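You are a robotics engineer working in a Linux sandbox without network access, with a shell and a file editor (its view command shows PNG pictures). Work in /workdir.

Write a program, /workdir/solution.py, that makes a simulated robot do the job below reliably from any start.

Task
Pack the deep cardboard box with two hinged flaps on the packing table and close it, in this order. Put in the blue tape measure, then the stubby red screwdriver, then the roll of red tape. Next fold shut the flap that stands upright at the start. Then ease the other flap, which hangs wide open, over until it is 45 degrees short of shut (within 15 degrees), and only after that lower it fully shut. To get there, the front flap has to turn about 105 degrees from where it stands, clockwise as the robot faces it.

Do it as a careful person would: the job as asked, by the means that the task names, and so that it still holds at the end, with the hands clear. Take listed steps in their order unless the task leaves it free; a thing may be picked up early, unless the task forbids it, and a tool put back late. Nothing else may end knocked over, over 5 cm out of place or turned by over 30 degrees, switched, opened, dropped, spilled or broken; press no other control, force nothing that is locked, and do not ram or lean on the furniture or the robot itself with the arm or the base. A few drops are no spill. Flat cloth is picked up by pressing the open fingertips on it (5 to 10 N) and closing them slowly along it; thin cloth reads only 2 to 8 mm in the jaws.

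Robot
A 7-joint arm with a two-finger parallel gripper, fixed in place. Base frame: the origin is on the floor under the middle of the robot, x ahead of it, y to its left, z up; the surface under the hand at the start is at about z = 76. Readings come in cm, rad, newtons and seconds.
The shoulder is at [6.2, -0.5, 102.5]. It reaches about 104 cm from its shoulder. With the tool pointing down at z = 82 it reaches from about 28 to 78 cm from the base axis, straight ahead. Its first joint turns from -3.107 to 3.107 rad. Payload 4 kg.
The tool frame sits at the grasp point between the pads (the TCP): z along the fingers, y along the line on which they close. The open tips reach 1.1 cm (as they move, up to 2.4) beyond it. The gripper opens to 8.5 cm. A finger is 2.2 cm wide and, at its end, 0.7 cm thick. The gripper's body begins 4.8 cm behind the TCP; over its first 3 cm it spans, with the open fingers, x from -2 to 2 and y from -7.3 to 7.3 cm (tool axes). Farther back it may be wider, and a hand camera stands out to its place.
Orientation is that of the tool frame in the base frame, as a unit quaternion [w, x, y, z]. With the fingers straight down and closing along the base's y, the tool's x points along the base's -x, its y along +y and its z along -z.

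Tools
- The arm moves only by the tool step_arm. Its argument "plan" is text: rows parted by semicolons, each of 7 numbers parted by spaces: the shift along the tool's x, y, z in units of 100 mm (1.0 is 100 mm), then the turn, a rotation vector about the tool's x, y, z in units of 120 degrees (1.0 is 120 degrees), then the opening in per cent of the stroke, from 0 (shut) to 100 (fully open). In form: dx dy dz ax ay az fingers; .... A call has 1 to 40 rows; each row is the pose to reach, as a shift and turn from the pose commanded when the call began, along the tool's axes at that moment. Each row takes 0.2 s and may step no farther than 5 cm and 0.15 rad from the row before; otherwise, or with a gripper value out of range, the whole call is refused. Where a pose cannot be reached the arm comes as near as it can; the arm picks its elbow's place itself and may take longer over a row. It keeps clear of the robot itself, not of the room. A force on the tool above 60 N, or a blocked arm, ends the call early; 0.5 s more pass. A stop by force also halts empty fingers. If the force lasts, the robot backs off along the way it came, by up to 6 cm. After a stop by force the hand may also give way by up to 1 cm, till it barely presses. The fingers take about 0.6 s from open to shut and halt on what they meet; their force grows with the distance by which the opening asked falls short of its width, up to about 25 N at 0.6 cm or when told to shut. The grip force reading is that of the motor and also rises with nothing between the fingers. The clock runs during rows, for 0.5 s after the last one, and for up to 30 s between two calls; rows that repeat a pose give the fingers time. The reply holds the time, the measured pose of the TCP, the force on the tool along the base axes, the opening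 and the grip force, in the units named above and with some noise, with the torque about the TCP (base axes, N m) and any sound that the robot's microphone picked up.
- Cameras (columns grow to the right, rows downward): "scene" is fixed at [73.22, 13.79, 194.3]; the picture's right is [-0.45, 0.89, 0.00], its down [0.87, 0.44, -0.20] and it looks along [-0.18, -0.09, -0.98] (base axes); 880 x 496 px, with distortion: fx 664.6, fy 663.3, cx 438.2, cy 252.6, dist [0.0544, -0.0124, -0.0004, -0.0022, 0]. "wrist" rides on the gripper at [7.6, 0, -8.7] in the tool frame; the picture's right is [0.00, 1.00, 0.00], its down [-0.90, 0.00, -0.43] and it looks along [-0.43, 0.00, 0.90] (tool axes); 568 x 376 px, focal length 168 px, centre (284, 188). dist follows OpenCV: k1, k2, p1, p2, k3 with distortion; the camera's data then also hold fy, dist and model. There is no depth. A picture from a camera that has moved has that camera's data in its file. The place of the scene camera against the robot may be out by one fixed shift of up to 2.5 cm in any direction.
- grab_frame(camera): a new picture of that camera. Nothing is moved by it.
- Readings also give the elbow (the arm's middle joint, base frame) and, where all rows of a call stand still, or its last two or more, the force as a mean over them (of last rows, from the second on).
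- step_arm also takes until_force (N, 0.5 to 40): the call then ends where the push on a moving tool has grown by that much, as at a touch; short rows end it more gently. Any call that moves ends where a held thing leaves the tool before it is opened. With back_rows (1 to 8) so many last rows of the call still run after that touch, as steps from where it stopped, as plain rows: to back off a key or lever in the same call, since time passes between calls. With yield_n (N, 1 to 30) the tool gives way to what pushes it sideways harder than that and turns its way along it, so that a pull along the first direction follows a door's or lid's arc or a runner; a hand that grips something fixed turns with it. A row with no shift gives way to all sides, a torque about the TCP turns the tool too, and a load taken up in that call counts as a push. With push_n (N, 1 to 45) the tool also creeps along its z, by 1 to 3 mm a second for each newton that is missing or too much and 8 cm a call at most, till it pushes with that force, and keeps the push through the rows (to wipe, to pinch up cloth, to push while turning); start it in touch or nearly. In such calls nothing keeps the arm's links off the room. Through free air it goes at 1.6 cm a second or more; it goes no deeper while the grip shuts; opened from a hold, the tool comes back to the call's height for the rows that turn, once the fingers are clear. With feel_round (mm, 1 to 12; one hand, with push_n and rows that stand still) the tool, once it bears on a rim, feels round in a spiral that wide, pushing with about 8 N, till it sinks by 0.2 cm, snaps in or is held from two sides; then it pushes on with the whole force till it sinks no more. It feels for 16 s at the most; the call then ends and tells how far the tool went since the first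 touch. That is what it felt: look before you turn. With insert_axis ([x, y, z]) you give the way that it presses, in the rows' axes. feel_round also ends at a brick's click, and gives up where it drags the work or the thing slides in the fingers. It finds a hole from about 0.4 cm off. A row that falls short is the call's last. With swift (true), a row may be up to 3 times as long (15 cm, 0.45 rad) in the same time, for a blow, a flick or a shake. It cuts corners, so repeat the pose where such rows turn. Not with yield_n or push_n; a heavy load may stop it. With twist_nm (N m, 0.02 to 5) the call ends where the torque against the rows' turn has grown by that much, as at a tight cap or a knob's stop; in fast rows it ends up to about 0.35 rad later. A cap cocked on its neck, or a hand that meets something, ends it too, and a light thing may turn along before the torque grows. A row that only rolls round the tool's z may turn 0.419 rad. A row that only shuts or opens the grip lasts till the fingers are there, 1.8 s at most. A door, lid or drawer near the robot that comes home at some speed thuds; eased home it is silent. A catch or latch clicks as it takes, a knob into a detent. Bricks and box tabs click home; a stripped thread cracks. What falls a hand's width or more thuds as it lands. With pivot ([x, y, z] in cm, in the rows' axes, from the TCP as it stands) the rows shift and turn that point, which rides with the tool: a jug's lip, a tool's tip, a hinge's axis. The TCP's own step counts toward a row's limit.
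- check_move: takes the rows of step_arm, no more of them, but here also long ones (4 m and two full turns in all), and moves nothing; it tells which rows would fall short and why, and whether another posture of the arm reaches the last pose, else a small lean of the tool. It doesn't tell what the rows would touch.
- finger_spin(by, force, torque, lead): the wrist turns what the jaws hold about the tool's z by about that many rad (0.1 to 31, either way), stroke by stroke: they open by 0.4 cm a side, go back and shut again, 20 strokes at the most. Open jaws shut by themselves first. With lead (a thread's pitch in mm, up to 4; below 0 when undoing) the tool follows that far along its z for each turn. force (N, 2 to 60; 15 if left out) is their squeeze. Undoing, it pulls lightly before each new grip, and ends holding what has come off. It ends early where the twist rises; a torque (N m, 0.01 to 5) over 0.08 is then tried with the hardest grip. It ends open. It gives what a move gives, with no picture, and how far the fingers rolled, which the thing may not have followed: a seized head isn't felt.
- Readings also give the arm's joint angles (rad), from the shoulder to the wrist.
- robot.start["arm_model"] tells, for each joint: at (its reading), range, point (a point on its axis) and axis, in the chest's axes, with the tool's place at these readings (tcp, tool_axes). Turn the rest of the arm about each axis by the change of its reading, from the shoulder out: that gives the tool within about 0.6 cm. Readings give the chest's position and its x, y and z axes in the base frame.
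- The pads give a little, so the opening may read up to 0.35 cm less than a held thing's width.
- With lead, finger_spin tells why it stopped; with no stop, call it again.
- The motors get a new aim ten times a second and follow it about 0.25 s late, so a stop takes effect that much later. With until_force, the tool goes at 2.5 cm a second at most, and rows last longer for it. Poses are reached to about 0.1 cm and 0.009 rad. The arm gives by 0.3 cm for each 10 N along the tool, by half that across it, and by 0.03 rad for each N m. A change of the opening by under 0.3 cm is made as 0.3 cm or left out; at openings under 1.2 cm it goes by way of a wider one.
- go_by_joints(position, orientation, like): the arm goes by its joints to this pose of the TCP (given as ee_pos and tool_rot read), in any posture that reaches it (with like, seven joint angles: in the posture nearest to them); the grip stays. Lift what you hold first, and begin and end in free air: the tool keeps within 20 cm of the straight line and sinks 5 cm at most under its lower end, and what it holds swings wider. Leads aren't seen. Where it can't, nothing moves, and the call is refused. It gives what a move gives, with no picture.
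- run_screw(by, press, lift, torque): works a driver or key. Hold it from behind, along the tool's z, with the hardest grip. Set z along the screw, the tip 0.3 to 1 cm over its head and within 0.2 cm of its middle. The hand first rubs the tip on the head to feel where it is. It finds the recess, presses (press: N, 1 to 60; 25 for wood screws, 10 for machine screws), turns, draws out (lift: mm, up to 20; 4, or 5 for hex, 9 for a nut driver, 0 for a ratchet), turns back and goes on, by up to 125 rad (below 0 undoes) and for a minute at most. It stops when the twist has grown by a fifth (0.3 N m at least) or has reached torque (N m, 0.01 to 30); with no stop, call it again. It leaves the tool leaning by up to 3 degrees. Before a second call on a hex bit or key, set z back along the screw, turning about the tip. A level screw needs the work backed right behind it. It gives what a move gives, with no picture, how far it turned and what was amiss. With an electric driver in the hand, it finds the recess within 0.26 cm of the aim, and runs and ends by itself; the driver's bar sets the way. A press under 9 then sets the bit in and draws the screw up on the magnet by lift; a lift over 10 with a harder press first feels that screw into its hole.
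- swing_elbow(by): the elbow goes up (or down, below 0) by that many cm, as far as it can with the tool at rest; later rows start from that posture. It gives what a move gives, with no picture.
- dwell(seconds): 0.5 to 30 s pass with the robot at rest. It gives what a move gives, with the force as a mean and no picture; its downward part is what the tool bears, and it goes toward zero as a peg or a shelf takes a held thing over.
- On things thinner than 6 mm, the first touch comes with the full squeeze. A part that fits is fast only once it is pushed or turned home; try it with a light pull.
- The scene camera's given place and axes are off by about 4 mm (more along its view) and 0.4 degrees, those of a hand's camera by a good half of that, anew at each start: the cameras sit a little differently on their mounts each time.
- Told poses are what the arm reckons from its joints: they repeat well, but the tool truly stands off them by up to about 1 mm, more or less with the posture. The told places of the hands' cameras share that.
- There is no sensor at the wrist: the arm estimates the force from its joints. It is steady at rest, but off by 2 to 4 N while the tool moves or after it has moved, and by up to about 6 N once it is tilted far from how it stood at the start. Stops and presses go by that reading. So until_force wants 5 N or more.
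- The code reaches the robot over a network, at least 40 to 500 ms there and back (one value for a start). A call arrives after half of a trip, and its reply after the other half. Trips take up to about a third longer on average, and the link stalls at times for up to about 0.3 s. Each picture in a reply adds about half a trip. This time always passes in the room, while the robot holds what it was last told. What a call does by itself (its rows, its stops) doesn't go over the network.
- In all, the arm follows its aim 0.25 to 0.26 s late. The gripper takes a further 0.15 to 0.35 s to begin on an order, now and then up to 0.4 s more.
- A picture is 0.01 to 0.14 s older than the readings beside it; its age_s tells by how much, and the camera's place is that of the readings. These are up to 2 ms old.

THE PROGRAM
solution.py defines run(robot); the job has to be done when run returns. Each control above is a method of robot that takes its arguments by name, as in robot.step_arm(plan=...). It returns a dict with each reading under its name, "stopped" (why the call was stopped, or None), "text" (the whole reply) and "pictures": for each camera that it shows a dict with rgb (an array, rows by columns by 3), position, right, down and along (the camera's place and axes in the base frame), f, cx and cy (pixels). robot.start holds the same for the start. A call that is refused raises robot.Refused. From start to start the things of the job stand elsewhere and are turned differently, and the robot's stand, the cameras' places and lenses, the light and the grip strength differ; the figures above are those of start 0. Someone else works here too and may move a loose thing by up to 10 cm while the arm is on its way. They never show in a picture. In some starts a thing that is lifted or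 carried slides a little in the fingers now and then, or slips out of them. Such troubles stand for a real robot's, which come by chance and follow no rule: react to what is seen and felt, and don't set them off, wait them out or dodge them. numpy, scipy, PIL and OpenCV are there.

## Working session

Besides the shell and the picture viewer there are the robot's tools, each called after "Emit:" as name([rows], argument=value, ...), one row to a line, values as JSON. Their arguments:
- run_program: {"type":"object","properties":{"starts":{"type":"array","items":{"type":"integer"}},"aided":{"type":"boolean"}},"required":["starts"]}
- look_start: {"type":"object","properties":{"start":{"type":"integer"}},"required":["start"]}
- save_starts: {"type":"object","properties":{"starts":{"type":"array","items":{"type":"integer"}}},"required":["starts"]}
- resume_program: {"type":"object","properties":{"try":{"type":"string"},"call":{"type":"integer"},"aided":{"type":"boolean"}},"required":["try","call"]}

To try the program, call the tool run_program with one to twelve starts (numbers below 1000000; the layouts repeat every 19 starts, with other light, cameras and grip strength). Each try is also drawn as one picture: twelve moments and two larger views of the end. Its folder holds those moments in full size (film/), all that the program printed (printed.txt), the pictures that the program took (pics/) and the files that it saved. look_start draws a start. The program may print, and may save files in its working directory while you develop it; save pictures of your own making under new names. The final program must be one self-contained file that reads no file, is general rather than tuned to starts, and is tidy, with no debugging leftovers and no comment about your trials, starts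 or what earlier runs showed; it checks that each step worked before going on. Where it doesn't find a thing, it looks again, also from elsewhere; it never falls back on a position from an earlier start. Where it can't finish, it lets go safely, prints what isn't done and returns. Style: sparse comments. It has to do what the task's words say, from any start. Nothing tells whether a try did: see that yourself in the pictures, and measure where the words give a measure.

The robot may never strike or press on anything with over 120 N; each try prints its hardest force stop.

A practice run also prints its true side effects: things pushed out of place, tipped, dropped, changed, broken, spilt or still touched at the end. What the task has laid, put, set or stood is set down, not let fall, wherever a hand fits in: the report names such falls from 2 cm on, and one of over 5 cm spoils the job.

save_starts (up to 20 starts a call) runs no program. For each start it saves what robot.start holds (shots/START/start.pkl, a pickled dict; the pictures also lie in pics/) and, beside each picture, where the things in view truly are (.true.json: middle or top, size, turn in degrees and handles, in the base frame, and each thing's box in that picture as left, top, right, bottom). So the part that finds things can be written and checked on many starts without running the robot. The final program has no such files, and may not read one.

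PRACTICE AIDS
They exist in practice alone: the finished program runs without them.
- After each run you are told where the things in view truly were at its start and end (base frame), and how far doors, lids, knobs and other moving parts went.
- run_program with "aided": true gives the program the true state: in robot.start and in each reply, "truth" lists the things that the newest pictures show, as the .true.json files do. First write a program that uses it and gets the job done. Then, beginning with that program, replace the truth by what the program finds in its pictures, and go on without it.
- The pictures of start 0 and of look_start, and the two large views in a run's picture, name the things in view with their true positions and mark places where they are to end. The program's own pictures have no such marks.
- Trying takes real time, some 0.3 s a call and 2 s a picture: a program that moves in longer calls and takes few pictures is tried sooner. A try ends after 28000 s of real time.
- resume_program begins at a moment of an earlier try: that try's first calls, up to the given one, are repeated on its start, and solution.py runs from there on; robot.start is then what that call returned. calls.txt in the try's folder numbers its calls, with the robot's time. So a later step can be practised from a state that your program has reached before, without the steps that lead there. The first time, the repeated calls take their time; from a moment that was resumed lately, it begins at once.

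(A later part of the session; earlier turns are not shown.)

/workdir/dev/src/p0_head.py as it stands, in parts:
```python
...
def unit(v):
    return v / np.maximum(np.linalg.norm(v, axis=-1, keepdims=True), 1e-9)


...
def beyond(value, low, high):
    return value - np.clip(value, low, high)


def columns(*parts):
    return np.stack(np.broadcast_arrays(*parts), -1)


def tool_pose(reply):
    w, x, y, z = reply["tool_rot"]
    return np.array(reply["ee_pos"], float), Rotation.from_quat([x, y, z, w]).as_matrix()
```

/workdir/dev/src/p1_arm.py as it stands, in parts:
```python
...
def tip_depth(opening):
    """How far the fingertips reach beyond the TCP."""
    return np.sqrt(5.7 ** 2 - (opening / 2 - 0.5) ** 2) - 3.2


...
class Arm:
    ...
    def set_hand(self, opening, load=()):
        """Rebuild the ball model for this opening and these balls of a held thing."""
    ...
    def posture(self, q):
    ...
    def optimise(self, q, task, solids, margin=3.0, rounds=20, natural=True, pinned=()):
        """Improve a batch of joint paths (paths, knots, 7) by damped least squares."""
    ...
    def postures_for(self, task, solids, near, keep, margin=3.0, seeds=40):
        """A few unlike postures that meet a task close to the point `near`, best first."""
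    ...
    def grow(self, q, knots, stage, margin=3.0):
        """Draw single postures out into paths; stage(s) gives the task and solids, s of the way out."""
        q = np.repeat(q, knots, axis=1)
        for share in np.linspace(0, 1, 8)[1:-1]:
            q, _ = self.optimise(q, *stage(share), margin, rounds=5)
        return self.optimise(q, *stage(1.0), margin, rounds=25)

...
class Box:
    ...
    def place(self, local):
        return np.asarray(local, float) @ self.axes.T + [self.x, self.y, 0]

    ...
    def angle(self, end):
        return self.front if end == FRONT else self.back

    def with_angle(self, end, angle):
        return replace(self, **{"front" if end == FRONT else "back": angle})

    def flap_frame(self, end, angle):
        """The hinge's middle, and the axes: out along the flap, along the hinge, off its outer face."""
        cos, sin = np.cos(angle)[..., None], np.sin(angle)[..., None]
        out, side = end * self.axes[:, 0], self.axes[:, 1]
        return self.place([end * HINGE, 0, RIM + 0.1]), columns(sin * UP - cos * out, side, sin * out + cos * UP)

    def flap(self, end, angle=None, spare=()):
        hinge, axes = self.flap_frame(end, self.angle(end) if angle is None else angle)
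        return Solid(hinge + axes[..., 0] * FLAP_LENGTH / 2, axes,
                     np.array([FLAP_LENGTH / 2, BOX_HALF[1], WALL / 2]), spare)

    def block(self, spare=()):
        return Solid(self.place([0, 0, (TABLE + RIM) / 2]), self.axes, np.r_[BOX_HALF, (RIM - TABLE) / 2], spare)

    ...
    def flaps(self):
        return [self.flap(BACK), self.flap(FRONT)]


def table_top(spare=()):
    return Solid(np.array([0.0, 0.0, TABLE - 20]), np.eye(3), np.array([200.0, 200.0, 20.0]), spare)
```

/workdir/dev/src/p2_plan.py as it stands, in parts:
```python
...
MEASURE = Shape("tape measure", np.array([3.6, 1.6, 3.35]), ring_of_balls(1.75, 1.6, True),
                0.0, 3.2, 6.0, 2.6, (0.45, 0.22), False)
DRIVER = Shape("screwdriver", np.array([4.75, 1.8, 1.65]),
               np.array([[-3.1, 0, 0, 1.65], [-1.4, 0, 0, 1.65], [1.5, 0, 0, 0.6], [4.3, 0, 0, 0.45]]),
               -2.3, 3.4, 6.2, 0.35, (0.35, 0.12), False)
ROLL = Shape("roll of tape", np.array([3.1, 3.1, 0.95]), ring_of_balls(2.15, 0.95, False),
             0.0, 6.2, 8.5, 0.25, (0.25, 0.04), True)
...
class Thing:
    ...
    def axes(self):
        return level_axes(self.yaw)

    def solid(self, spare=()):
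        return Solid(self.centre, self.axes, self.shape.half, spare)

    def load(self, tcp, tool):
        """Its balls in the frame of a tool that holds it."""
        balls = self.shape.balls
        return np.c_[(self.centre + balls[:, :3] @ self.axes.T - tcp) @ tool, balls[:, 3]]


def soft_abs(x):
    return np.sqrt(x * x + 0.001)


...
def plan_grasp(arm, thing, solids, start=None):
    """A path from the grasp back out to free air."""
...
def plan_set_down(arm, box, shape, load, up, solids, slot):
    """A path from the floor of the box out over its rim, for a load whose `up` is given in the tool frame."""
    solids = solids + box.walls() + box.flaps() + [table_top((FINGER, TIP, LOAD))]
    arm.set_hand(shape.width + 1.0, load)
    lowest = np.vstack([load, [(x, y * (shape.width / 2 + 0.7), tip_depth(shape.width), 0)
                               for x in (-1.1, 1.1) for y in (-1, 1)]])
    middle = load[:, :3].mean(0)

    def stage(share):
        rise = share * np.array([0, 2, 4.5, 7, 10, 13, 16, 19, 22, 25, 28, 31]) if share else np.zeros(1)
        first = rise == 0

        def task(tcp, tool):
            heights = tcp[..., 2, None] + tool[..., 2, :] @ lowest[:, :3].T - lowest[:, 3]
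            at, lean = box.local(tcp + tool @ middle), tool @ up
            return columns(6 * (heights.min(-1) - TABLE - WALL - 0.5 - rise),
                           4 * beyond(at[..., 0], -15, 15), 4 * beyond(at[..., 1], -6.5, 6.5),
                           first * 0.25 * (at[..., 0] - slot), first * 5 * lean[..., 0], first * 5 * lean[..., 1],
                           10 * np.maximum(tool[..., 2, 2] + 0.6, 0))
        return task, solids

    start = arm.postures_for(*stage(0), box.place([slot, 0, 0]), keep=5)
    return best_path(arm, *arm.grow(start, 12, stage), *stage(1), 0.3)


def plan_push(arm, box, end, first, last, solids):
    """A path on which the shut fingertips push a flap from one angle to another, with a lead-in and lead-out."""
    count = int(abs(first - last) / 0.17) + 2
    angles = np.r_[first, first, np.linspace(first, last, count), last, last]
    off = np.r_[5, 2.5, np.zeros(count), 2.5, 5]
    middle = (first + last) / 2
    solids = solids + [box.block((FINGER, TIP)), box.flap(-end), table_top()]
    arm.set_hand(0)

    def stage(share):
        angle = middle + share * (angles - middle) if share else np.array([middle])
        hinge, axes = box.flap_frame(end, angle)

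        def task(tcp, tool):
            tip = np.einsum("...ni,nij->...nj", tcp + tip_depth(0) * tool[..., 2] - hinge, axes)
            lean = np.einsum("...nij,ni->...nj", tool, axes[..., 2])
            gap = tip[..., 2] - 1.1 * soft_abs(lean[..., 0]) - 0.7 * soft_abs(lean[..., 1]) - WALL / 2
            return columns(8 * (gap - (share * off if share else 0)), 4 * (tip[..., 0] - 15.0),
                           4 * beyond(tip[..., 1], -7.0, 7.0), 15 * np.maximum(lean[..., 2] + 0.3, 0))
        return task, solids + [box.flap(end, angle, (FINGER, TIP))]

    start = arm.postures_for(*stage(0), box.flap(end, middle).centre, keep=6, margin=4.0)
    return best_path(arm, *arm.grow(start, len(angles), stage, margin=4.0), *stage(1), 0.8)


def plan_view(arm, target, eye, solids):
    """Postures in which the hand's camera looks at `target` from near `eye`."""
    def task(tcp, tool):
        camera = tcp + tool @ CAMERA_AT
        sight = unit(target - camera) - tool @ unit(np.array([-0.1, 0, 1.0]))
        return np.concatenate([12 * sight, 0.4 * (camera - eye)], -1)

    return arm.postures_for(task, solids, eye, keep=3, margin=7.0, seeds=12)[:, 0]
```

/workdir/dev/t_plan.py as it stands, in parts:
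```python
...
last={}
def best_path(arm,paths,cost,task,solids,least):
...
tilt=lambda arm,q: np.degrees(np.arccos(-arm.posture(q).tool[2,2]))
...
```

```bash
cd /workdir/dev; python3 - <<'EOF'
s=open('src/p2_plan.py').read()
old=s[s.index("            gap = tip[..., 2] - 1.1"):s.index("        return task, solids + [box.flap(end, angle")]
new='''            gap = (tip[..., 2] - 1.1 * soft_abs(lean[..., 0]) - 0.7 * soft_abs(lean[..., 1])
                   - 3.0 * np.maximum(lean[..., 2], 0) - WALL / 2)
            return columns(8 * (gap - (share * off if share else 0)), 4 * (tip[..., 0] - FLAP_LENGTH + 3.0),
                           4 * beyond(tip[..., 1], -7.0, 7.0), 1.5 * np.maximum(lean[..., 2] + 0.3, 0),
                           20 * np.maximum(lean[..., 2] - 0.45, 0))
'''
s=s.replace(old,new).replace("[box.block((FINGER, TIP)), box.flap(-end), table_top()]","[box.block((FINGER, TIP)), box.flap(-end, spare=(FINGER, TIP)), table_top()]")
open('src/p2_plan.py','w').write(s)
EOF
cat > t_flap.py <<'EOF'
exec(open('t_plan.py').read().split('for i in map')[0])
for i in range(19):
    s,T=load(i); arm=Arm(s); box=true_box(T)
    o=[]
    for end,a,b in ((BACK,90,0),(FRONT,150,45),(FRONT,45,0)):
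        p=plan_push(arm,box,end,np.radians(a),np.radians(b),STAND); box=box.with_angle(end,np.radians(b))
        o.append(last['s']+('' if p is None else ' tilt %.0f-%.0f'%(tilt(arm,p[2]),tilt(arm,p[-3]))))
    print(i,' | '.join(o))
EOF
OMP_NUM_THREADS=1 python3 t_flap.py
cat > src/p4_move.py <<'EOF'
# ---------------------------------------------------------------- moving

class Mover:
    """Sends planned motions to the robot and keeps track of where it is."""

    def __init__(self, robot):
        self.robot = robot
        self.arm = Arm(robot.start)
        self.opening = FULL_OPEN
        self.note(robot.start)

    def note(self, reply, aim=None):
        """Take in a reply; `aim` is the pose last commanded, if the call was meant to end there."""
        self.reply = reply
        self.q = np.array(reply["joint angles"])
        self.width = reply["gripper_width"]
        self.tcp, self.tool = tool_pose(reply)
        arrived = aim is not None and not reply["stopped"] and "out of reach" not in reply["text"]
        self.aim = aim if arrived else (self.tcp, self.tool)
        return arrived

    def glide(self, poses, pace=3.0, **options):
        """Take the tool through these poses, `pace` cm a row at most; False if it stopped short."""
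        steps, (tcp, tool) = [], self.aim
        for next_tcp, next_tool in poses:
            turn = Rotation.from_matrix(tool.T @ next_tool).as_rotvec()
            count = int(max(np.linalg.norm(next_tcp - tcp), 25 * np.linalg.norm(turn)) / pace) + 1
            steps += [(tcp + s * (next_tcp - tcp), tool @ Rotation.from_rotvec(s * turn).as_matrix())
                      for s in np.arange(1, count + 1) / count]
            tcp, tool = next_tcp, next_tool
        for first in range(0, len(steps), 40):
            chunk, (tcp, tool) = steps[first:first + 40], self.aim
            rows = [(*((p - tcp) @ tool / 10), *Rotation.from_matrix(tool.T @ m).as_rotvec(degrees=True) / 120,
                     100 * self.opening / FULL_OPEN) for p, m in chunk]
            plan = ";".join(" ".join(f"{value:.5f}" for value in row) for row in rows)
            if not self.note(self.robot.step_arm(plan=plan, **options), chunk[-1]):
                return False
        return True

    def trace(self, path, **options):
        """Follow a joint path with the tool."""
        dense = [np.linspace(a, b, int(np.abs(b - a).max() / 0.12) + 2)[1:] for a, b in zip(path, path[1:])]
        now = self.arm.posture(np.vstack(dense))
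        return self.glide(zip(now.tcp, now.tool), **options)

    def shift(self, by, **options):
        return self.glide([(self.aim[0] + by, self.aim[1])], **options)

    def set_grip(self, opening):
        self.opening = float(np.clip(opening, 0, FULL_OPEN))
        return self.glide([self.aim] * 3)

    def hop(self, q):
        """Go straight in joint space."""
        now = self.arm.posture(q)
        x, y, z, w = Rotation.from_matrix(now.tool).as_quat()
        reply = self.robot.go_by_joints(position=now.tcp.tolist(), orientation=[w, x, y, z], like=q.tolist())
        return self.note(reply, (now.tcp, now.tool))

    def travel(self, goal, solids):
        """Go to a posture through free air; False if no way is found or the arm is stopped."""
        route = self.arm.route(self.q, goal, solids)
        if route is None:
            return False
        for a, b in zip(route, route[1:]):
            count = int((np.abs(b - a) / [0.8, 0.6, 0.8, 0.6, 1.2, 0.9, 2.0]).max()) + 1
            for q in np.linspace(a, b, count + 1)[1:]:
                if not self.hop(q):
                    return False
        return True

    def picture(self, camera):
        return self.robot.grab_frame(camera=camera)["pictures"][camera]


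EOF
cat > devlog.py <<'EOF'
# ---- development only
import pickle
class Spy:
    def __init__(s,robot):
        s._r=robot; s.start=robot.start; s.Refused=robot.Refused; s.log=[]; s.last=robot.start; s.truth={}; s.n=0; s.tag=''
        s._t(robot.start)
    def _t(s,r):
        for t in r.get('truth') or []: s.truth[t['name']]=t
    def __getattr__(s,name):
        f=getattr(s._r,name)
        def g(**k):
            s.n+=1
            try: r=f(**k)
            except s.Refused as e:
                print('  #%d %s REFUSED %s'%(s.n,name,e)); raise
            s._t(r)
            if name=='grab_frame':
                p=dict(r['pictures'][k['camera']]); p['rgb']=cv2.imencode('.png',p['rgb'],[cv2.IMWRITE_PNG_COMPRESSION,1])[1]
                s.log.append(dict(n=s.n,tag=s.tag,cam=k['camera'],pic=p,state={a:s.last[a] for a in ('ee_pos','tool_rot','joint angles','gripper_width')},truth=dict(s.truth)))
                print('  #%d picture %s %s'%(s.n,k['camera'],s.tag))
            elif 'ee_pos' in r:
                extra=[l[:200] for l in r['text'].split('\n') if not l.startswith(('time_s','ee_pos','tool_rot','wrist_f','moment','gripper','chest','elbow','joint','mean f','truth'))]
                dq=' dq %.2f'%np.abs(np.array(r['joint angles'])-k['like']).max() if 'like' in k else ''
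                print('  #%d %s t%.1f %s F%s w%.2f g%.0f%s %s'%(s.n,name,r['time_s'],r['ee_pos'],r['wrist_force'],r['gripper_width'],r['gripper_force'],dq,' | '.join(extra)))
                s.last=r
            return r
        return g
    def save(s):
        st={k:v for k,v in s.start.items()}
        pickle.dump(dict(start=st,log=s.log),open('log.pkl','wb'))
def true_box(T):
    b=np.array(T['back flap']['pivot']); f=np.array(T['front flap']['pivot']); c=T['open cardboard box']['centre']
    m=(b+f+np.array(c))/3
    return Box(m[0],m[1],np.arctan2(f[1]-b[1],f[0]-b[0]),np.radians(T['back flap']['now']),np.radians(T['front flap']['now']))
def true_things(T):
    return [Thing(sh,np.r_[T[n]['centre'][:2],TABLE+sh.half[2]],np.radians(T[n]['yaw'])) for n,sh in (('tape measure',MEASURE),('stubby screwdriver',DRIVER),('insulating tape',ROLL))]
EOF
cat > aided1.py <<'EOF'
def run(robot):
    robot=Spy(robot)
    try: job(robot)
    finally: robot.save()
def job(robot):
    m=Mover(robot); arm=m.arm
    def snap(tag,scene=False):
        robot.tag=tag; m.picture('wrist')
        if scene: m.picture('scene')
    box=true_box(robot.truth); packed=[]
    def room(k=0): return STAND+[box.block(),table_top()]+box.flaps()+[o.solid() for o in true_things(robot.truth)[k:]]
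    def view(tag):
        c=box.place([0,0,RIM])
        v=plan_view(arm,c,c+[0,0,33]-8*unit(c*[1,1,0]),room())[0]
        assert m.travel(v,room()); snap(tag,True)
    view('box')
    for k in range(3):
        for attempt in range(4):
            th=true_things(robot.truth)[k]
            g=plan_grasp(arm,th,STAND+[box.block()]+box.flaps()+[o.solid() for o in true_things(robot.truth)[k+1:]])
            m.set_grip(th.shape.opening)
            assert m.travel(g[-1],room(k)); snap('pre%d'%k,True)
            if np.linalg.norm(true_things(robot.truth)[k].centre-th.centre)<0.3: break
            print('MOVED')
        m.trace(g[:1:-1]); m.trace(g[2::-1],until_force=10); snap('at%d'%k)
        print('miss',m.tcp-arm.posture(g[0]).tcp, 'truth',true_things(robot.truth)[k].centre-th.centre)
        m.set_grip(0); 
        ld=th.load(m.tcp,m.tool); tcp0,tool0=m.tcp,m.tool
        p=plan_set_down(arm,box,th.shape,ld,m.tool[2],STAND+[o.solid() for o in packed],(-9,9,0)[k])
        m.trace(g); snap('lift%d'%k)
        if not m.travel(p[-1],room(k+1)): print('travel stopped'); snap('lost',True); return
        snap('over%d'%k)
        if not m.trace(p[:0:-1]): print('in stopped'); snap('lost',True); return
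        print('dev',(m.q-p[1]).round(2))
        e=arm.posture(p[0])
        m.glide([(e.tcp,e.tool),(e.tcp-0.8*UP,e.tool)],pace=0.3,until_force=6)
        print('down',m.tcp-e.tcp)
        c=m.tcp+m.tool@((th.centre-tcp0)@tool0); ax=m.tool@tool0.T@th.axes[:,0]
        packed.append(Thing(th.shape,c,np.arctan2(ax[1],ax[0]))); print('expected',c)
        m.set_grip(th.shape.width+1.2); m.trace(p[:6]); snap('left%d'%k); m.trace(p[5:]); snap('out%d'%k)
        arm.set_hand(m.opening)
    m.set_grip(0)
    for end,b in ((BACK,0),(FRONT,45),(FRONT,0)):
        box=true_box(robot.truth)
        p=plan_push(arm,box,end,box.angle(end),np.radians(b),STAND)
        assert m.travel(p[0],room(3))
        m.trace(p[:-2],pace=1.5); print('dev',(m.q-p[-3]).round(2)); snap('push',True); print(robot.truth['back flap']['now'],robot.truth['front flap']['now'])
        m.trace(p[-3:]); robot.dwell(seconds=3); snap('pushed',True); print(robot.truth['back flap']['now'],robot.truth['front flap']['now'])
        box=true_box(robot.truth)
        view('flap')
EOF
cat src/p0*.py src/p1*.py src/p2*.py src/p4*.py devlog.py aided1.py > ../solution.py
```

```text
0 gap 1.9 cost    5 dev 0.00 tilt 94-45 | gap 2.5 cost    1 dev 0.00 tilt 97-62 | gap 3.2 cost    0 dev 0.00 tilt 22-12
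1 gap 2.9 cost    1 dev 0.00 tilt 50-35 | gap 2.8 cost    2 dev 0.01 tilt 138-67 | gap 3.1 cost    0 dev 0.00 tilt 18-22
2 gap 2.1 cost    3 dev 0.01 tilt 91-33 | gap 2.6 cost    1 dev 0.00 tilt 101-66 | gap 3.2 cost    0 dev 0.00 tilt 21-11
3 gap 1.6 cost    7 dev 0.01 tilt 103-41 | gap 3.0 cost    1 dev 0.00 tilt 108-76 | gap 3.2 cost    0 dev 0.00 tilt 17-15
4 gap 1.0 cost   29 dev 0.00 tilt 74-18 | gap 3.0 cost    1 dev 0.00 tilt 108-77 | gap 3.3 cost    0 dev 0.00 tilt 26-20
5 gap 2.9 cost    1 dev 0.00 tilt 74-42 | gap 2.4 cost    2 dev 0.00 tilt 126-70 | gap 2.9 cost    0 dev 0.00 tilt 14-12
6 gap 2.7 cost    1 dev 0.01 tilt 40-25 | gap 1.4 cost   24 dev 0.01 tilt 136-64 | gap 2.7 cost    0 dev 0.00 tilt 12-11
7 gap 2.4 cost    2 dev 0.00 tilt 75-46 | gap 2.6 cost    2 dev 0.00 tilt 109-66 | gap 3.1 cost    0 dev 0.00 tilt 16-12
8 gap 2.0 cost    2 dev 0.00 tilt 54-33 | gap 2.4 cost    3 dev 0.00 tilt 131-81 | gap 2.8 cost    0 dev 0.00 tilt 36-25
9 gap 2.5 cost    1 dev 0.00 tilt 70-39 | gap 2.7 cost    2 dev 0.00 tilt 128-60 | gap 2.7 cost    0 dev 0.00 tilt 35-24
10 gap 2.8 cost    1 dev 0.00 tilt 54-37 | gap 2.8 cost    2 dev 0.00 tilt 141-69 | gap 3.2 cost    0 dev 0.00 tilt 12-21
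11 gap 2.3 cost    2 dev 0.00 tilt 91-43 | gap 2.5 cost    2 dev 0.00 tilt 130-79 | gap 2.8 cost    0 dev 0.00 tilt 28-18
12 gap 2.0 cost    2 dev 0.00 tilt 50-30 | gap 2.7 cost    1 dev 0.00 tilt 131-77 | gap 2.9 cost    0 dev 0.00 tilt 23-13
13 FAIL [0.6 0.4 0.1 0.1 0.2 0.6] [49. 53. 71. 70. 55. 49.] [1.  0.9 1.8 1.9 0.9 0.8] | gap 1.4 cost   14 dev 0.01 tilt 62-57 | gap 3.5 cost    0 dev 0.00 tilt 32-22
14 FAIL [0.6 0.5 0.4 0.4 0.6 0.4] [52. 55. 56. 51. 54. 51.] [0.7 1.  0.8 1.  1.1 1. ] | gap 1.7 cost    6 dev 0.01 tilt 77-58 | gap 3.3 cost    0 dev 0.00 tilt 21-12
15 gap 2.7 cost    1 dev 0.00 tilt 62-26 | gap 2.1 cost    7 dev 0.00 tilt 130-70 | gap 2.4 cost    1 dev 0.00 tilt 31-19
16 gap 2.8 cost    1 dev 0.00 tilt 68-39 | gap 1.9 cost   10 dev 0.00 tilt 132-70 | gap 2.5 cost    0 dev 0.00 tilt 29-17
17 gap 1.7 cost    7 dev 0.00 tilt 100-38 | gap 2.9 cost    1 dev 0.00 tilt 117-76 | gap 3.2 cost    0 dev 0.00 tilt 24-16
18 gap 2.8 cost    1 dev 0.00 tilt 60-24 | gap 2.6 cost    2 dev 0.00 tilt 132-71 | gap 2.7 cost    0 dev 0.00 tilt 27-15
```

Emit:
run_program(starts=[0], aided=true)

```text
start 0: the program ran to its end; ended at 224 s after 126 calls; force stops 0; side effects: none; picture: runs/005_start0/film.png
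truly, at the start (base frame, cm): tape measure middle [47.8, 12.8, 79.3], turned 79.0 degrees; open cardboard box middle [75.5, 9.6, 89.5], turned -156.0 degrees; stubby screwdriver middle [33.1, 1.2, 77.6], turned 77.0 degrees; insulating tape middle [43.0, -16.1, 76.9], turned -177.0 degrees; back flap middle [83.6, -8.5, 112.6], turned to 90.0 degrees (shut 0.0, open 170.0); front flap middle [64.0, 35.4, 107.9], turned to 150.3 degrees (shut 0.0, open 170.0)
truly, at the end (base frame, cm): open cardboard box middle [75.5, 9.6, 89.5], turned -156.0 degrees; insulating tape middle [74.2, 9.1, 77.3], turned -84.0 degrees; back flap middle [79.7, 0.2, 103.1], turned to -0.0 degrees (shut 0.0, open 170.0); front flap middle [71.4, 18.8, 103.1], turned to 0.1 degrees (shut 0.0, open 170.0)
truly, parts that move: back flap turns from 0 (shut) to 170 (open) degrees: 90 at the start, 0 to 90 on the way, -0 at the end; front flap turns from 0 (shut) to 170 (open) degrees: 150.3 at the start, 0.1 to 150.5 on the way, 0.1 at the end
: thud
dev [-0.01  0.01 -0.05 -0.01  0.03 -0.   -0.01]
  #87 picture wrist push
  #88 picture scene push
0.2 150.5
  #89 step_arm t156.9 [70.75, 1.91, 110.71] F[2.2, 2.9, 0.8] w0.00 g20 
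  #90 dwell t160.6 [70.77, 1.91, 110.75] F[1.5, 2.4, 1.0] w0.00 g20 
  #91 picture wrist pushed
  #92 picture scene pushed
0.2 150.5
  #93 go_by_joints t164.2 [63.33, 8.0, 125.33] F[0.4, -2.7, -1.6] w0.00 g20 dq 0.01 
  #94 picture wrist flap
  #95 picture scene flap
  #96 go_by_joints t166.6 [60.88, 16.58, 123.01] F[-0.3, -2.3, 1.6] w0.00 g20 dq 0.01 
  #97 go_by_joints t168.3 [61.9, 18.56, 123.51] F[-1.4, -2.2, -0.8] w0.00 g20 dq 0.05 
  #98 go_by_joints t172.2 [59.06, 30.39, 120.34] F[-0.6, -5.4, 0.1] w0.00 g20 dq 0.01 
  #99 go_by_joints t174.6 [57.78, 37.99, 118.94] F[-0.6, -8.7, -0.2] w0.00 g20 dq 0.02 
  #100 go_by_joints t175.9 [52.78, 49.15, 116.54] F[-1.0, -8.6, 0.9] w0.00 g20 dq 0.01 
  #101 go_by_joints t177.2 [54.96, 43.46, 106.04] F[-1.2, -8.1, 0.8] w0.00 g20 dq 0.01 
  #102 step_arm t184.4 [68.07, 18.55, 115.92] F[-1.8, -6.0, 0.5] w0.00 g20 
dev [-0.01  0.01 -0.01 -0.02  0.    0.01  0.  ]
  #103 picture wrist push
  #104 picture scene push
0.0 45.3
  #105 step_arm t186.0 [67.11, 22.02, 119.47] F[-2.4, -7.6, -0.2] w0.00 g20 
  #106 dwell t189.6 [67.13, 21.99, 119.45] F[-2.7, -7.9, -0.3] w0.00 g20 
  #107 picture wrist pushed
  #108 picture scene pushed
0.0 45.3
  #109 go_by_joints t192.0 [69.46, 14.43, 124.6] F[-2.4, -4.4, -0.6] w0.00 g20 dq 0.06 
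  #110 go_by_joints t194.8 [68.06, 7.86, 123.11] F[-1.7, -2.2, -1.0] w0.00 g21 dq 0.03 
  #111 go_by_joints t197.6 [66.66, 7.53, 124.14] F[-0.6, -1.2, 0.6] w0.00 g21 dq 0.05 
  #112 go_by_joints t199.5 [63.5, 7.33, 125.36] F[0.9, -1.7, 0.5] w0.00 g20 dq 0.03 
  #113 picture wrist flap
  #114 picture scene flap
  #115 go_by_joints t204.1 [65.16, 13.2, 122.96] F[1.8, -1.8, -0.4] w0.00 g20 dq 0.05 
  #116 go_by_joints t207.9 [66.18, 19.92, 120.88] F[1.0, -3.2, 0.1] w0.00 g20 dq 0.03 
  #117 step_arm t211.3 [68.12, 11.09, 105.97] F[-2.4, -3.5, 0.3] w0.00 g20 heard: thud
dev [ 0.01 -0.01  0.04  0.01 -0.03 -0.01  0.01]
  #118 picture wrist push
  #119 picture scene push
-0.0 0.1
  #120 step_arm t213.0 [68.7, 11.4, 111.06] F[-1.1, -2.4, 1.2] w0.00 g20 
  #121 dwell t216.7 [68.7, 11.4, 111.05] F[-1.2, -2.6, 0.8] w0.00 g20 
  #122 picture wrist pushed
  #123 picture scene pushed
-0.0 0.1
  #124 go_by_joints t223.7 [63.39, 7.98, 125.25] F[0.1, -3.2, -0.4] w0.00 g20 dq 0.03 
  #125 picture wrist flap
  #126 picture scene flap
```

```bash
cd /workdir/runs/005_start0; head -112 printed.txt | cut -c1-170 | grep -v picture
```

```text
  #1 go_by_joints t4.5 [53.25, 15.78, 124.34] F[-0.3, -0.9, -0.8] w8.50 g0 dq 0.00 
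  #2 go_by_joints t9.0 [63.36, 7.93, 125.25] F[1.1, 0.1, -0.4] w8.50 g0 dq 0.03 
  #5 step_arm t11.4 [63.36, 7.95, 125.23] F[1.2, -0.1, -0.4] w6.01 g0 
  #6 go_by_joints t13.6 [57.21, 9.77, 114.06] F[1.5, -1.5, 1.3] w6.01 g0 dq 0.05 
  #7 go_by_joints t15.4 [53.72, 16.09, 102.05] F[0.5, -0.5, 0.8] w6.01 g0 dq 0.04 
  #8 go_by_joints t17.9 [47.53, 12.64, 91.95] F[-0.8, 0.0, -0.5] w6.01 g0 dq 0.03 
  #11 step_arm t19.7 [47.83, 12.83, 85.94] F[-1.2, -0.9, 1.6] w6.01 g0 
  #12 step_arm t22.4 [47.85, 12.82, 80.98] F[0.3, -2.1, 0.6] w6.01 g0 
miss [ 0.01517075 -0.01110874 -0.01764942] truth [0. 0. 0.]
  #14 step_arm t24.2 [47.85, 12.81, 80.99] F[0.4, -2.3, 0.6] w3.20 g25 
  #15 step_arm t26.3 [47.55, 12.64, 92.05] F[2.0, -1.1, -4.1] w3.20 g25 
  #17 go_by_joints t28.3 [54.61, 5.66, 98.5] F[-1.0, 1.5, -0.9] w3.20 g25 dq 0.01 
  #18 go_by_joints t29.8 [55.93, 4.56, 106.68] F[1.2, -2.0, -3.6] w3.20 g25 dq 0.00 
  #19 go_by_joints t33.3 [69.84, -2.62, 114.81] F[-0.6, -1.1, -3.2] w3.20 g25 dq 0.01 
  #20 go_by_joints t35.4 [75.66, -0.68, 114.68] F[-1.0, -2.2, -2.4] w3.20 g25 dq 0.03 
  #21 go_by_joints t37.0 [81.78, 1.22, 112.56] F[-2.0, -4.0, -0.3] w3.20 g25 dq 0.00 
  #23 step_arm t40.6 [77.65, 1.08, 83.95] F[-1.3, -1.3, 0.4] w3.20 g25 
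dev [ 0.   -0.01  0.    0.02  0.   -0.02 -0.  ]
  #24 step_arm t43.2 [77.35, 0.8, 81.42] F[-0.3, -1.3, 3.5] w3.20 g25 
down [-0.00899837  0.00363041 -0.47021783]
expected [77.36454231  0.83688701 79.77968666]
  #25 step_arm t45.3 [77.33, 0.8, 81.43] F[-0.2, -1.5, 0.0] w4.45 g0 
  #26 step_arm t47.3 [79.68, 0.99, 94.83] F[1.1, -0.2, -1.6] w4.45 g0 
  #28 step_arm t49.7 [81.72, 1.25, 112.64] F[-0.9, -2.5, 0.1] w4.45 g0 
  #30 step_arm t51.8 [81.75, 1.25, 112.65] F[-0.3, -2.4, 1.3] w6.24 g0 
  #31 go_by_joints t54.1 [74.32, 0.34, 110.56] F[1.3, -1.1, 1.2] w6.24 g0 dq 0.01 
  #32 go_by_joints t56.0 [66.11, -4.59, 114.13] F[0.8, -1.6, 0.4] w6.24 g0 dq 0.04 
  #33 go_by_joints t58.8 [50.63, -7.74, 98.71] F[0.1, -3.6, 1.8] w6.24 g0 dq 0.02 
  #34 go_by_joints t61.0 [40.48, -4.55, 92.24] F[1.0, -1.3, 2.1] w6.24 g0 dq 0.04 
  #35 go_by_joints t62.4 [32.5, -0.84, 89.69] F[1.2, -1.9, 0.6] w6.24 g0 dq 0.03 
  #38 step_arm t64.0 [32.66, -1.0, 83.71] F[-0.9, -1.4, 1.0] w6.24 g0 
  #39 step_arm t66.7 [32.57, -1.05, 78.77] F[1.0, -1.6, 4.1] w6.24 g0 
miss [-0.0572293  -0.02437912  0.01094474] truth [0. 0. 0.]
  #41 step_arm t68.5 [32.55, -1.03, 78.77] F[1.5, -1.6, 1.1] w3.55 g25 
  #42 step_arm t70.4 [32.47, -0.88, 89.75] F[-0.9, -0.9, -2.5] w3.55 g25 
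  #44 go_by_joints t72.6 [44.22, -0.79, 98.19] F[-1.0, -0.8, -1.8] w3.55 g24 dq 0.02 
  #45 go_by_joints t74.8 [56.59, 0.96, 107.04] F[-1.4, -1.9, -1.4] w3.55 g25 dq 0.03 
  #46 go_by_joints t77.1 [68.46, 6.42, 109.49] F[-0.9, -2.6, -1.2] w3.55 g24 dq 0.01 
  #47 go_by_joints t79.4 [78.28, 12.42, 110.93] F[-1.7, -1.3, 0.0] w3.55 g25 dq 0.01 
  #49 step_arm t84.0 [70.54, 17.68, 81.71] F[0.8, -0.1, -1.1] w3.55 g25 
dev [ 0.01 -0.01  0.02  0.01 -0.02 -0.01  0.01]
  #50 step_arm t87.3 [69.53, 18.61, 79.18] F[0.2, 0.2, 2.3] w3.55 g25 stopped in row 12: the force on the tool changed by as much as was asked; the commanded pose now lie
down [-0.03845484  0.00774207 -0.49029854]
expected [71.7492335  18.00782835 78.06546333]
  #51 step_arm t88.8 [69.54, 18.61, 79.19] F[0.4, 0.4, 1.8] w4.56 g0 
  #52 step_arm t91.0 [74.66, 14.32, 92.83] F[0.1, -2.1, 0.3] w4.56 g0 
  #54 step_arm t94.9 [78.29, 12.44, 110.78] F[0.0, -1.8, 2.6] w4.56 g0 
  #56 step_arm t97.7 [78.29, 12.43, 110.97] F[-0.4, -1.3, 0.6] w8.50 g0 
  #57 go_by_joints t99.2 [70.99, 7.6, 111.91] F[1.1, -0.5, 1.4] w8.50 g0 dq 0.01 
  #58 go_by_joints t101.1 [66.98, -2.7, 109.45] F[0.6, -1.9, 1.3] w8.50 g0 dq 0.01 
  #59 go_by_joints t104.2 [52.91, -12.67, 97.69] F[2.1, 0.3, 0.5] w8.50 g0 dq 0.03 
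  #60 go_by_joints t105.7 [42.76, -15.93, 89.17] F[1.4, -2.1, 4.3] w8.50 g0 dq 0.01 
  #63 step_arm t107.5 [43.02, -16.09, 83.09] F[-0.3, 0.5, -0.1] w8.50 g0 
  #64 step_arm t110.2 [43.0, -16.11, 78.16] F[0.1, -1.3, 1.2] w8.50 g0 
miss [-0.02580876  0.00135374 -0.00603813] truth [0. 0. 0.]
  #66 step_arm t112.2 [43.0, -16.1, 78.16] F[-0.2, -1.3, 0.7] w6.20 g25 
  #67 step_arm t114.4 [42.69, -15.92, 89.16] F[-1.3, -2.2, -0.9] w6.20 g25 
  #69 go_by_joints t116.3 [53.09, -12.69, 99.41] F[0.9, -1.1, -0.1] w6.20 g25 dq 0.02 
  #70 go_by_joints t118.3 [60.54, -10.85, 112.18] F[-0.6, -0.3, 0.0] w6.20 g25 dq 0.01 
  #71 go_by_joints t120.3 [75.21, 7.34, 114.39] F[-0.2, -1.2, -0.2] w6.20 g24 dq 0.02 
  #72 go_by_joints t122.4 [81.55, 7.24, 111.34] F[-1.0, -1.7, 1.4] w6.20 g25 dq 0.02 
  #74 step_arm t126.8 [74.58, 9.07, 81.17] F[-1.7, -1.3, 1.1] w6.20 g25 
dev [-0.01 -0.   -0.03  0.    0.03 -0.   -0.02]
  #75 step_arm t129.8 [74.19, 9.05, 78.58] F[-0.8, -1.6, 4.0] w6.20 g25 stopped in row 10: the force on the tool changed by as much as was asked; the commanded pose now l
down [-0.02815907  0.00957335 -0.48616739]
expected [74.1946637   9.04783168 77.37001093]
  #76 step_arm t131.4 [74.19, 9.05, 78.58] F[-0.9, -1.5, 3.4] w7.41 g0 
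  #77 step_arm t133.4 [77.63, 6.57, 92.41] F[0.7, -1.6, 0.2] w7.41 g0 
  #79 step_arm t136.7 [81.54, 7.1, 111.4] F[-0.1, -1.8, -1.7] w7.41 g0 
  #81 step_arm t139.1 [81.57, 7.08, 111.39] F[0.5, -2.4, -0.8] w0.00 g20 
  #82 go_by_joints t140.7 [82.01, -1.39, 120.36] F[-0.1, -1.4, -0.9] w0.00 g20 dq 0.02 
  #83 go_by_joints t143.4 [80.1, -7.07, 130.14] F[0.4, -2.4, 0.6] w0.00 g20 dq 0.05 
  #84 go_by_joints t145.0 [82.8, -16.55, 127.4] F[0.9, -3.7, -0.1] w0.00 g20 dq 0.03 
  #85 go_by_joints t148.8 [79.13, -17.75, 120.86] F[2.2, -2.8, -0.6] w0.00 g20 dq 0.02 
  #86 step_arm t155.2 [70.61, 2.16, 105.86] F[2.1, -0.4, 2.2] w0.00 g20 heard: thud
dev [-0.01  0.01 -0.05 -0.01  0.03 -0.   -0.01]
0.2 150.5
  #89 step_arm t156.9 [70.75, 1.91, 110.71] F[2.2, 2.9, 0.8] w0.00 g20 
  #90 dwell t160.6 [70.77, 1.91, 110.75] F[1.5, 2.4, 1.0] w0.00 g20 
0.2 150.5
  #93 go_by_joints t164.2 [63.33, 8.0, 125.33] F[0.4, -2.7, -1.6] w0.00 g20 dq 0.01 
  #96 go_by_joints t166.6 [60.88, 16.58, 123.01] F[-0.3, -2.3, 1.6] w0.00 g20 dq 0.01 
  #97 go_by_joints t168.3 [61.9, 18.56, 123.51] F[-1.4, -2.2, -0.8] w0.00 g20 dq 0.05 
```

View /workdir/runs/005_start0/film.png

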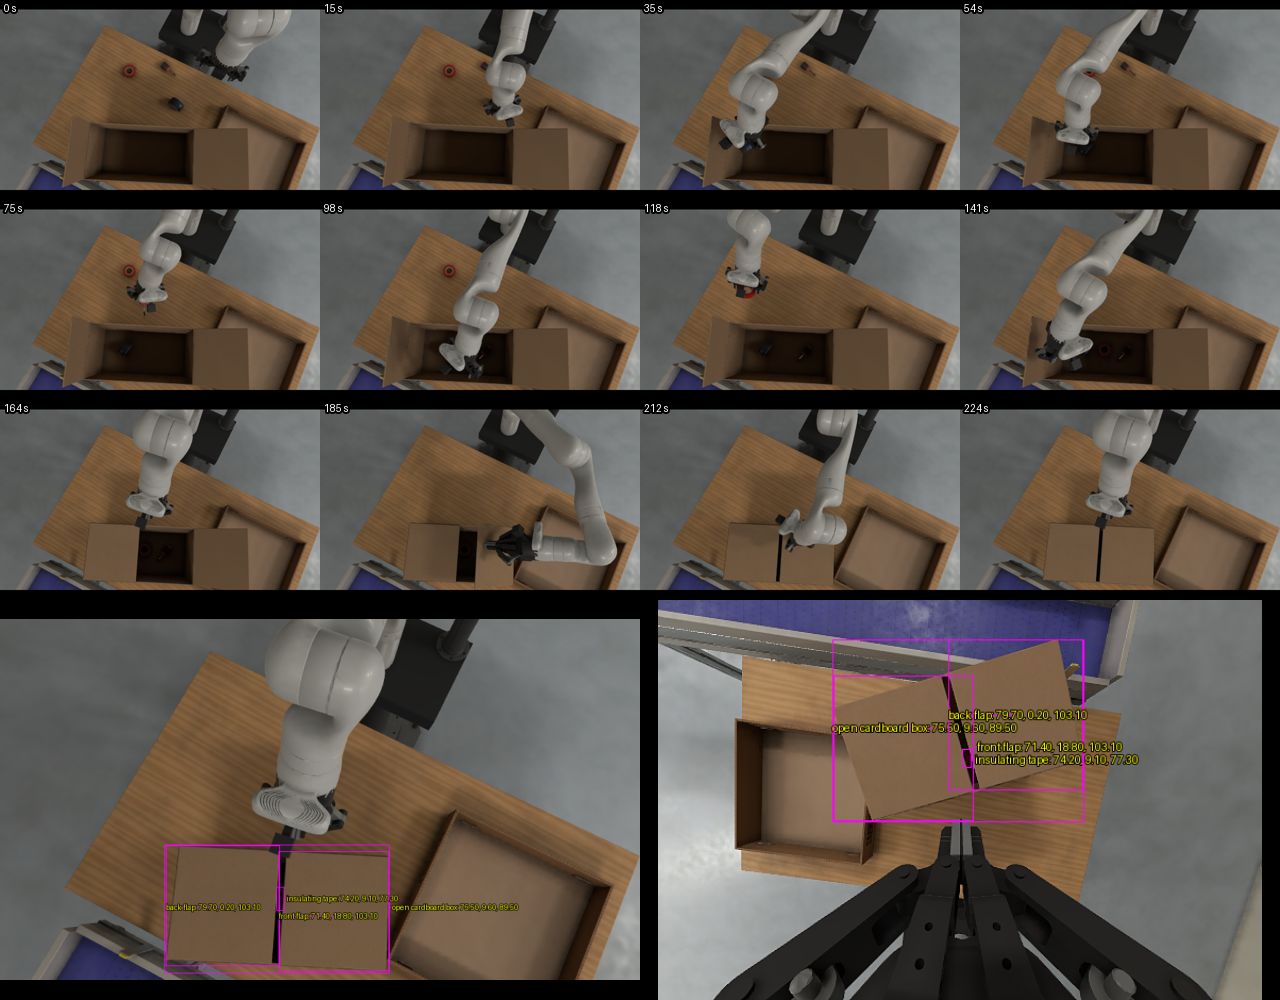

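```bash
cd /workdir/dev; python3 - <<'EOF'
s=open('src/p2_plan.py').read()
old=s[s.index("def plan_push"):s.index("def plan_view")]
new='''def plan_push(arm, box, end, first, last, solids):
    """A path on which the shut fingers push a flap from one angle to another, with two knots to lead in and out.

    The tips press on the outer face; where that is out of reach, the fingers hook over the flap's edge.
    """
    count = int(abs(first - last) / 0.17) + 2
    angles = np.r_[first, first, np.linspace(first, last, count), last, last]
    off = np.r_[2.5, 2, np.zeros(count), 2, 2.5]
    back = np.r_[5, np.zeros(count + 2), 5]
    middle = (first + last) / 2
    solids = solids + [box.block((FINGER, TIP)), box.flap(-end, spare=(FINGER, TIP)), table_top()]
    arm.set_hand(0)

    def stage(share):
        knots = slice(None) if share else slice(1)
        angle = middle + share * (angles[knots] - middle)
        hinge, axes = box.flap_frame(end, angle)

        def task(tcp, tool):
            tip = tcp + (tip_depth(0) + share * back[knots, None]) * tool[..., 2]
            tip = np.einsum("...ni,nij->...nj", tip - hinge, axes)
            lean = np.einsum("...nij,ni->...nj", tool, axes[..., 2])
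            hook = np.clip(lean[..., 2], 0, 0.8)
            flank = (1.1 * soft_abs(lean[..., 0]) + 0.7 * soft_abs(lean[..., 1])) / (1 - hook ** 2)
            return columns(8 * (tip[..., 2] - 2.6 * hook - flank - WALL / 2 - share * off[knots]),
                           8 * (tip[..., 0] - FLAP_LENGTH + 2.6 * np.sqrt(1 - hook ** 2)),
                           4 * beyond(tip[..., 1], -7.0, 7.0), 2.0 * np.maximum(lean[..., 2] + 0.3, 0),
                           20 * np.maximum(lean[..., 2] - 0.65, 0))
        return task, solids + [box.flap(end, angle, (FINGER, TIP))]

    start = arm.postures_for(*stage(0), box.flap(end, middle).centre, keep=8)
    return best_path(arm, *arm.grow(start, len(angles), stage), *stage(1), 0.5)


'''
s=s.replace(old,new)
old=s[s.index("    start = arm.postures_for(*stage(0), box.place([slot"):s.index("def plan_push")]
new='''    paths, _ = arm.grow(arm.postures_for(*stage(0), box.place([slot, 0, 0]), keep=5), 12, stage)
    loose, bottom = stage(1)[0], arm.posture(paths[:, :1]).tcp

    def straight(tcp, tool):
        """The first centimetres run along the fingers, so that they slide off the load without pushing it."""
        aside = np.einsum("...i,...ij->...j", tcp - bottom, tool)[..., :2]
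        return np.concatenate([loose(tcp, tool), 4 * aside * (np.arange(12) < 3)[:, None]], -1)

    return best_path(arm, *arm.optimise(paths, straight, solids), loose, solids, 0.3)


'''
s=s.replace(old,new)
open('src/p2_plan.py','w').write(s)
s=open('aided1.py').read()
s=s.replace("m.trace(p[:-2],pace=1.5);","m.trace(p[:-3],pace=1.5); m.trace(p[-4:-2],pace=0.25);")
s=s.replace("snap('over%d'%k)\n","snap('over%d'%k)\n")
s=s.replace("        arm.set_hand(m.opening)\n","        arm.set_hand(m.opening); t=robot.truth[('tape measure','stubby screwdriver','insulating tape')[k]]; print('TRUE',t['centre'],t['tilt'],'box',robot.truth['open cardboard box']['centre'])\n")
open('aided1.py','w').write(s)
EOF
export OMP_NUM_THREADS=1; python3 t_flap.py & python3 t_plan.py 8 11 5 1 > /tmp/o1; wait; grep -v flaps /tmp/o1 | cut -c 40-;  cat src/p0*.py src/p1*.py src/p2*.py src/p4*.py devlog.py aided1.py > ../solution.py
```

```text
0 gap 1.5 cost    2 dev 0.00 tilt 50-32 | gap 2.3 cost    1 dev 0.00 tilt 92-72 | gap 2.6 cost    0 dev 0.00 tilt 36-25
1 gap 2.1 cost    1 dev 0.00 tilt 36-32 | gap 2.3 cost    1 dev 0.00 tilt 112-72 | gap 2.3 cost    0 dev 0.00 tilt 31-16
2 gap 1.8 cost    1 dev 0.00 tilt 73-51 | gap 2.3 cost    1 dev 0.00 tilt 108-82 | gap 2.6 cost    0 dev 0.00 tilt 36-24
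3 gap 1.7 cost    2 dev 0.00 tilt 82-35 | gap 2.3 cost    1 dev 0.00 tilt 90-77 | gap 2.6 cost    0 dev 0.00 tilt 39-27
4 gap 1.1 cost   13 dev 0.00 tilt 104-39 | gap 2.3 cost    1 dev 0.00 tilt 90-76 | gap 3.2 cost    0 dev 0.00 tilt 19-12
5 gap 2.1 cost    0 dev 0.00 tilt 44-31 | gap 2.4 cost    1 dev 0.00 tilt 108-72 | gap 2.6 cost    0 dev 0.00 tilt 25-19
6 gap 2.2 cost    0 dev 0.00 tilt 32-21 | gap 1.4 cost   11 dev 0.01 tilt 134-63 | gap 2.4 cost    0 dev 0.00 tilt 27-16
7 gap 2.2 cost    1 dev 0.00 tilt 76-52 | gap 2.3 cost    1 dev 0.00 tilt 101-74 | gap 2.8 cost    0 dev 0.00 tilt 25-10
8 gap 2.0 cost    1 dev 0.00 tilt 57-35 | gap 2.3 cost    1 dev 0.00 tilt 106-68 | gap 2.4 cost    0 dev 0.00 tilt 42-32
9 gap 2.2 cost    0 dev 0.00 tilt 51-33 | gap 2.3 cost    1 dev 0.00 tilt 112-67 | gap 2.3 cost    0 dev 0.00 tilt 40-30
10 gap 2.3 cost    0 dev 0.00 tilt 30-34 | gap 2.3 cost    1 dev 0.00 tilt 120-69 | gap 2.5 cost    0 dev 0.00 tilt 27-17
11 gap 1.8 cost    1 dev 0.00 tilt 63-41 | gap 2.3 cost    1 dev 0.00 tilt 121-75 | gap 2.3 cost    0 dev 0.00 tilt 42-33
12 gap 2.1 cost    0 dev 0.00 tilt 48-33 | gap 2.3 cost    1 dev 0.00 tilt 104-73 | gap 2.6 cost    0 dev 0.00 tilt 37-26
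13 gap 0.7 cost   26 dev 0.00 tilt 54-31 | gap 1.7 cost    4 dev 0.01 tilt 69-55 | gap 2.9 cost    0 dev 0.00 tilt 9-10
14 gap 0.6 cost   29 dev 0.00 tilt 54-29 | gap 1.9 cost    2 dev 0.00 tilt 83-69 | gap 2.7 cost    0 dev 0.00 tilt 7-11
15 gap 2.2 cost    0 dev 0.00 tilt 53-33 | gap 2.1 cost    2 dev 0.00 tilt 127-75 | gap 2.3 cost    0 dev 0.00 tilt 29-17
16 gap 2.1 cost    0 dev 0.00 tilt 29-16 | gap 1.9 cost    3 dev 0.00 tilt 129-74 | gap 2.2 cost    0 dev 0.00 tilt 27-17
17 gap 1.5 cost    3 dev 0.00 tilt 103-49 | gap 2.3 cost    1 dev 0.00 tilt 83-63 | gap 2.7 cost    0 dev 0.00 tilt 40-29
18 gap 2.2 cost    0 dev 0.00 tilt 50-32 | gap 2.3 cost    1 dev 0.00 tilt 120-68 | gap 2.4 cost    0 dev 0.00 tilt 35-23
lt  2 | put gap 1.9 cost    2 dev 0.00 tilt 12 q4 0.25 [-9. -0.] route 4 t 0.2 0.5 0.1
lt  1 | put gap 1.9 cost    3 dev 0.00 tilt 14 q4 0.23 [7. 0.] route 5 t 0.2 0.5 0.0
lt  1 | put gap 1.1 cost   16 dev 0.00 tilt 11 q4 0.20 [-2.  0.] route 5 t 0.2 0.5 0.1
ilt  1 | put gap 1.7 cost    5 dev 0.00 tilt 16 q4 0.21 [-7. -2.] route 6 t 0.2 0.5 0.0
ilt  2 | put gap 1.6 cost    4 dev 0.00 tilt 16 q4 0.19 [ 8. -2.] route 5 t 0.2 0.5 0.0
ilt  1 | put gap 1.0 cost   25 dev 0.00 tilt 10 q4 0.13 [-1.  0.] route 4 t 0.2 0.5 0.1
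lt 13 | put gap 2.7 cost    0 dev 0.00 tilt 12 q4 1.18 [-9.  1.] route 4 t 0.2 0.5 2.1
lt  2 | put gap 2.8 cost    0 dev 0.00 tilt  2 q4 0.76 [9. 1.] route 5 t 0.2 0.5 0.4
lt  2 | put gap 1.6 cost    3 dev 0.00 tilt  8 q4 1.03 [-1.  2.] route 5 t 0.2 0.5 0.0
lt  1 | put gap 2.6 cost    0 dev 0.00 tilt  1 q4 1.85 [-9. -2.] route 6 t 0.2 0.5 0.1
lt  2 | put gap 2.6 cost    0 dev 0.00 tilt  2 q4 1.69 [9. 0.] route 7 t 0.2 0.5 0.1
lt  1 | put gap 1.8 cost    2 dev 0.00 tilt  6 q4 1.62 [-1. -2.] route 6 t 0.2 0.5 2.1
```

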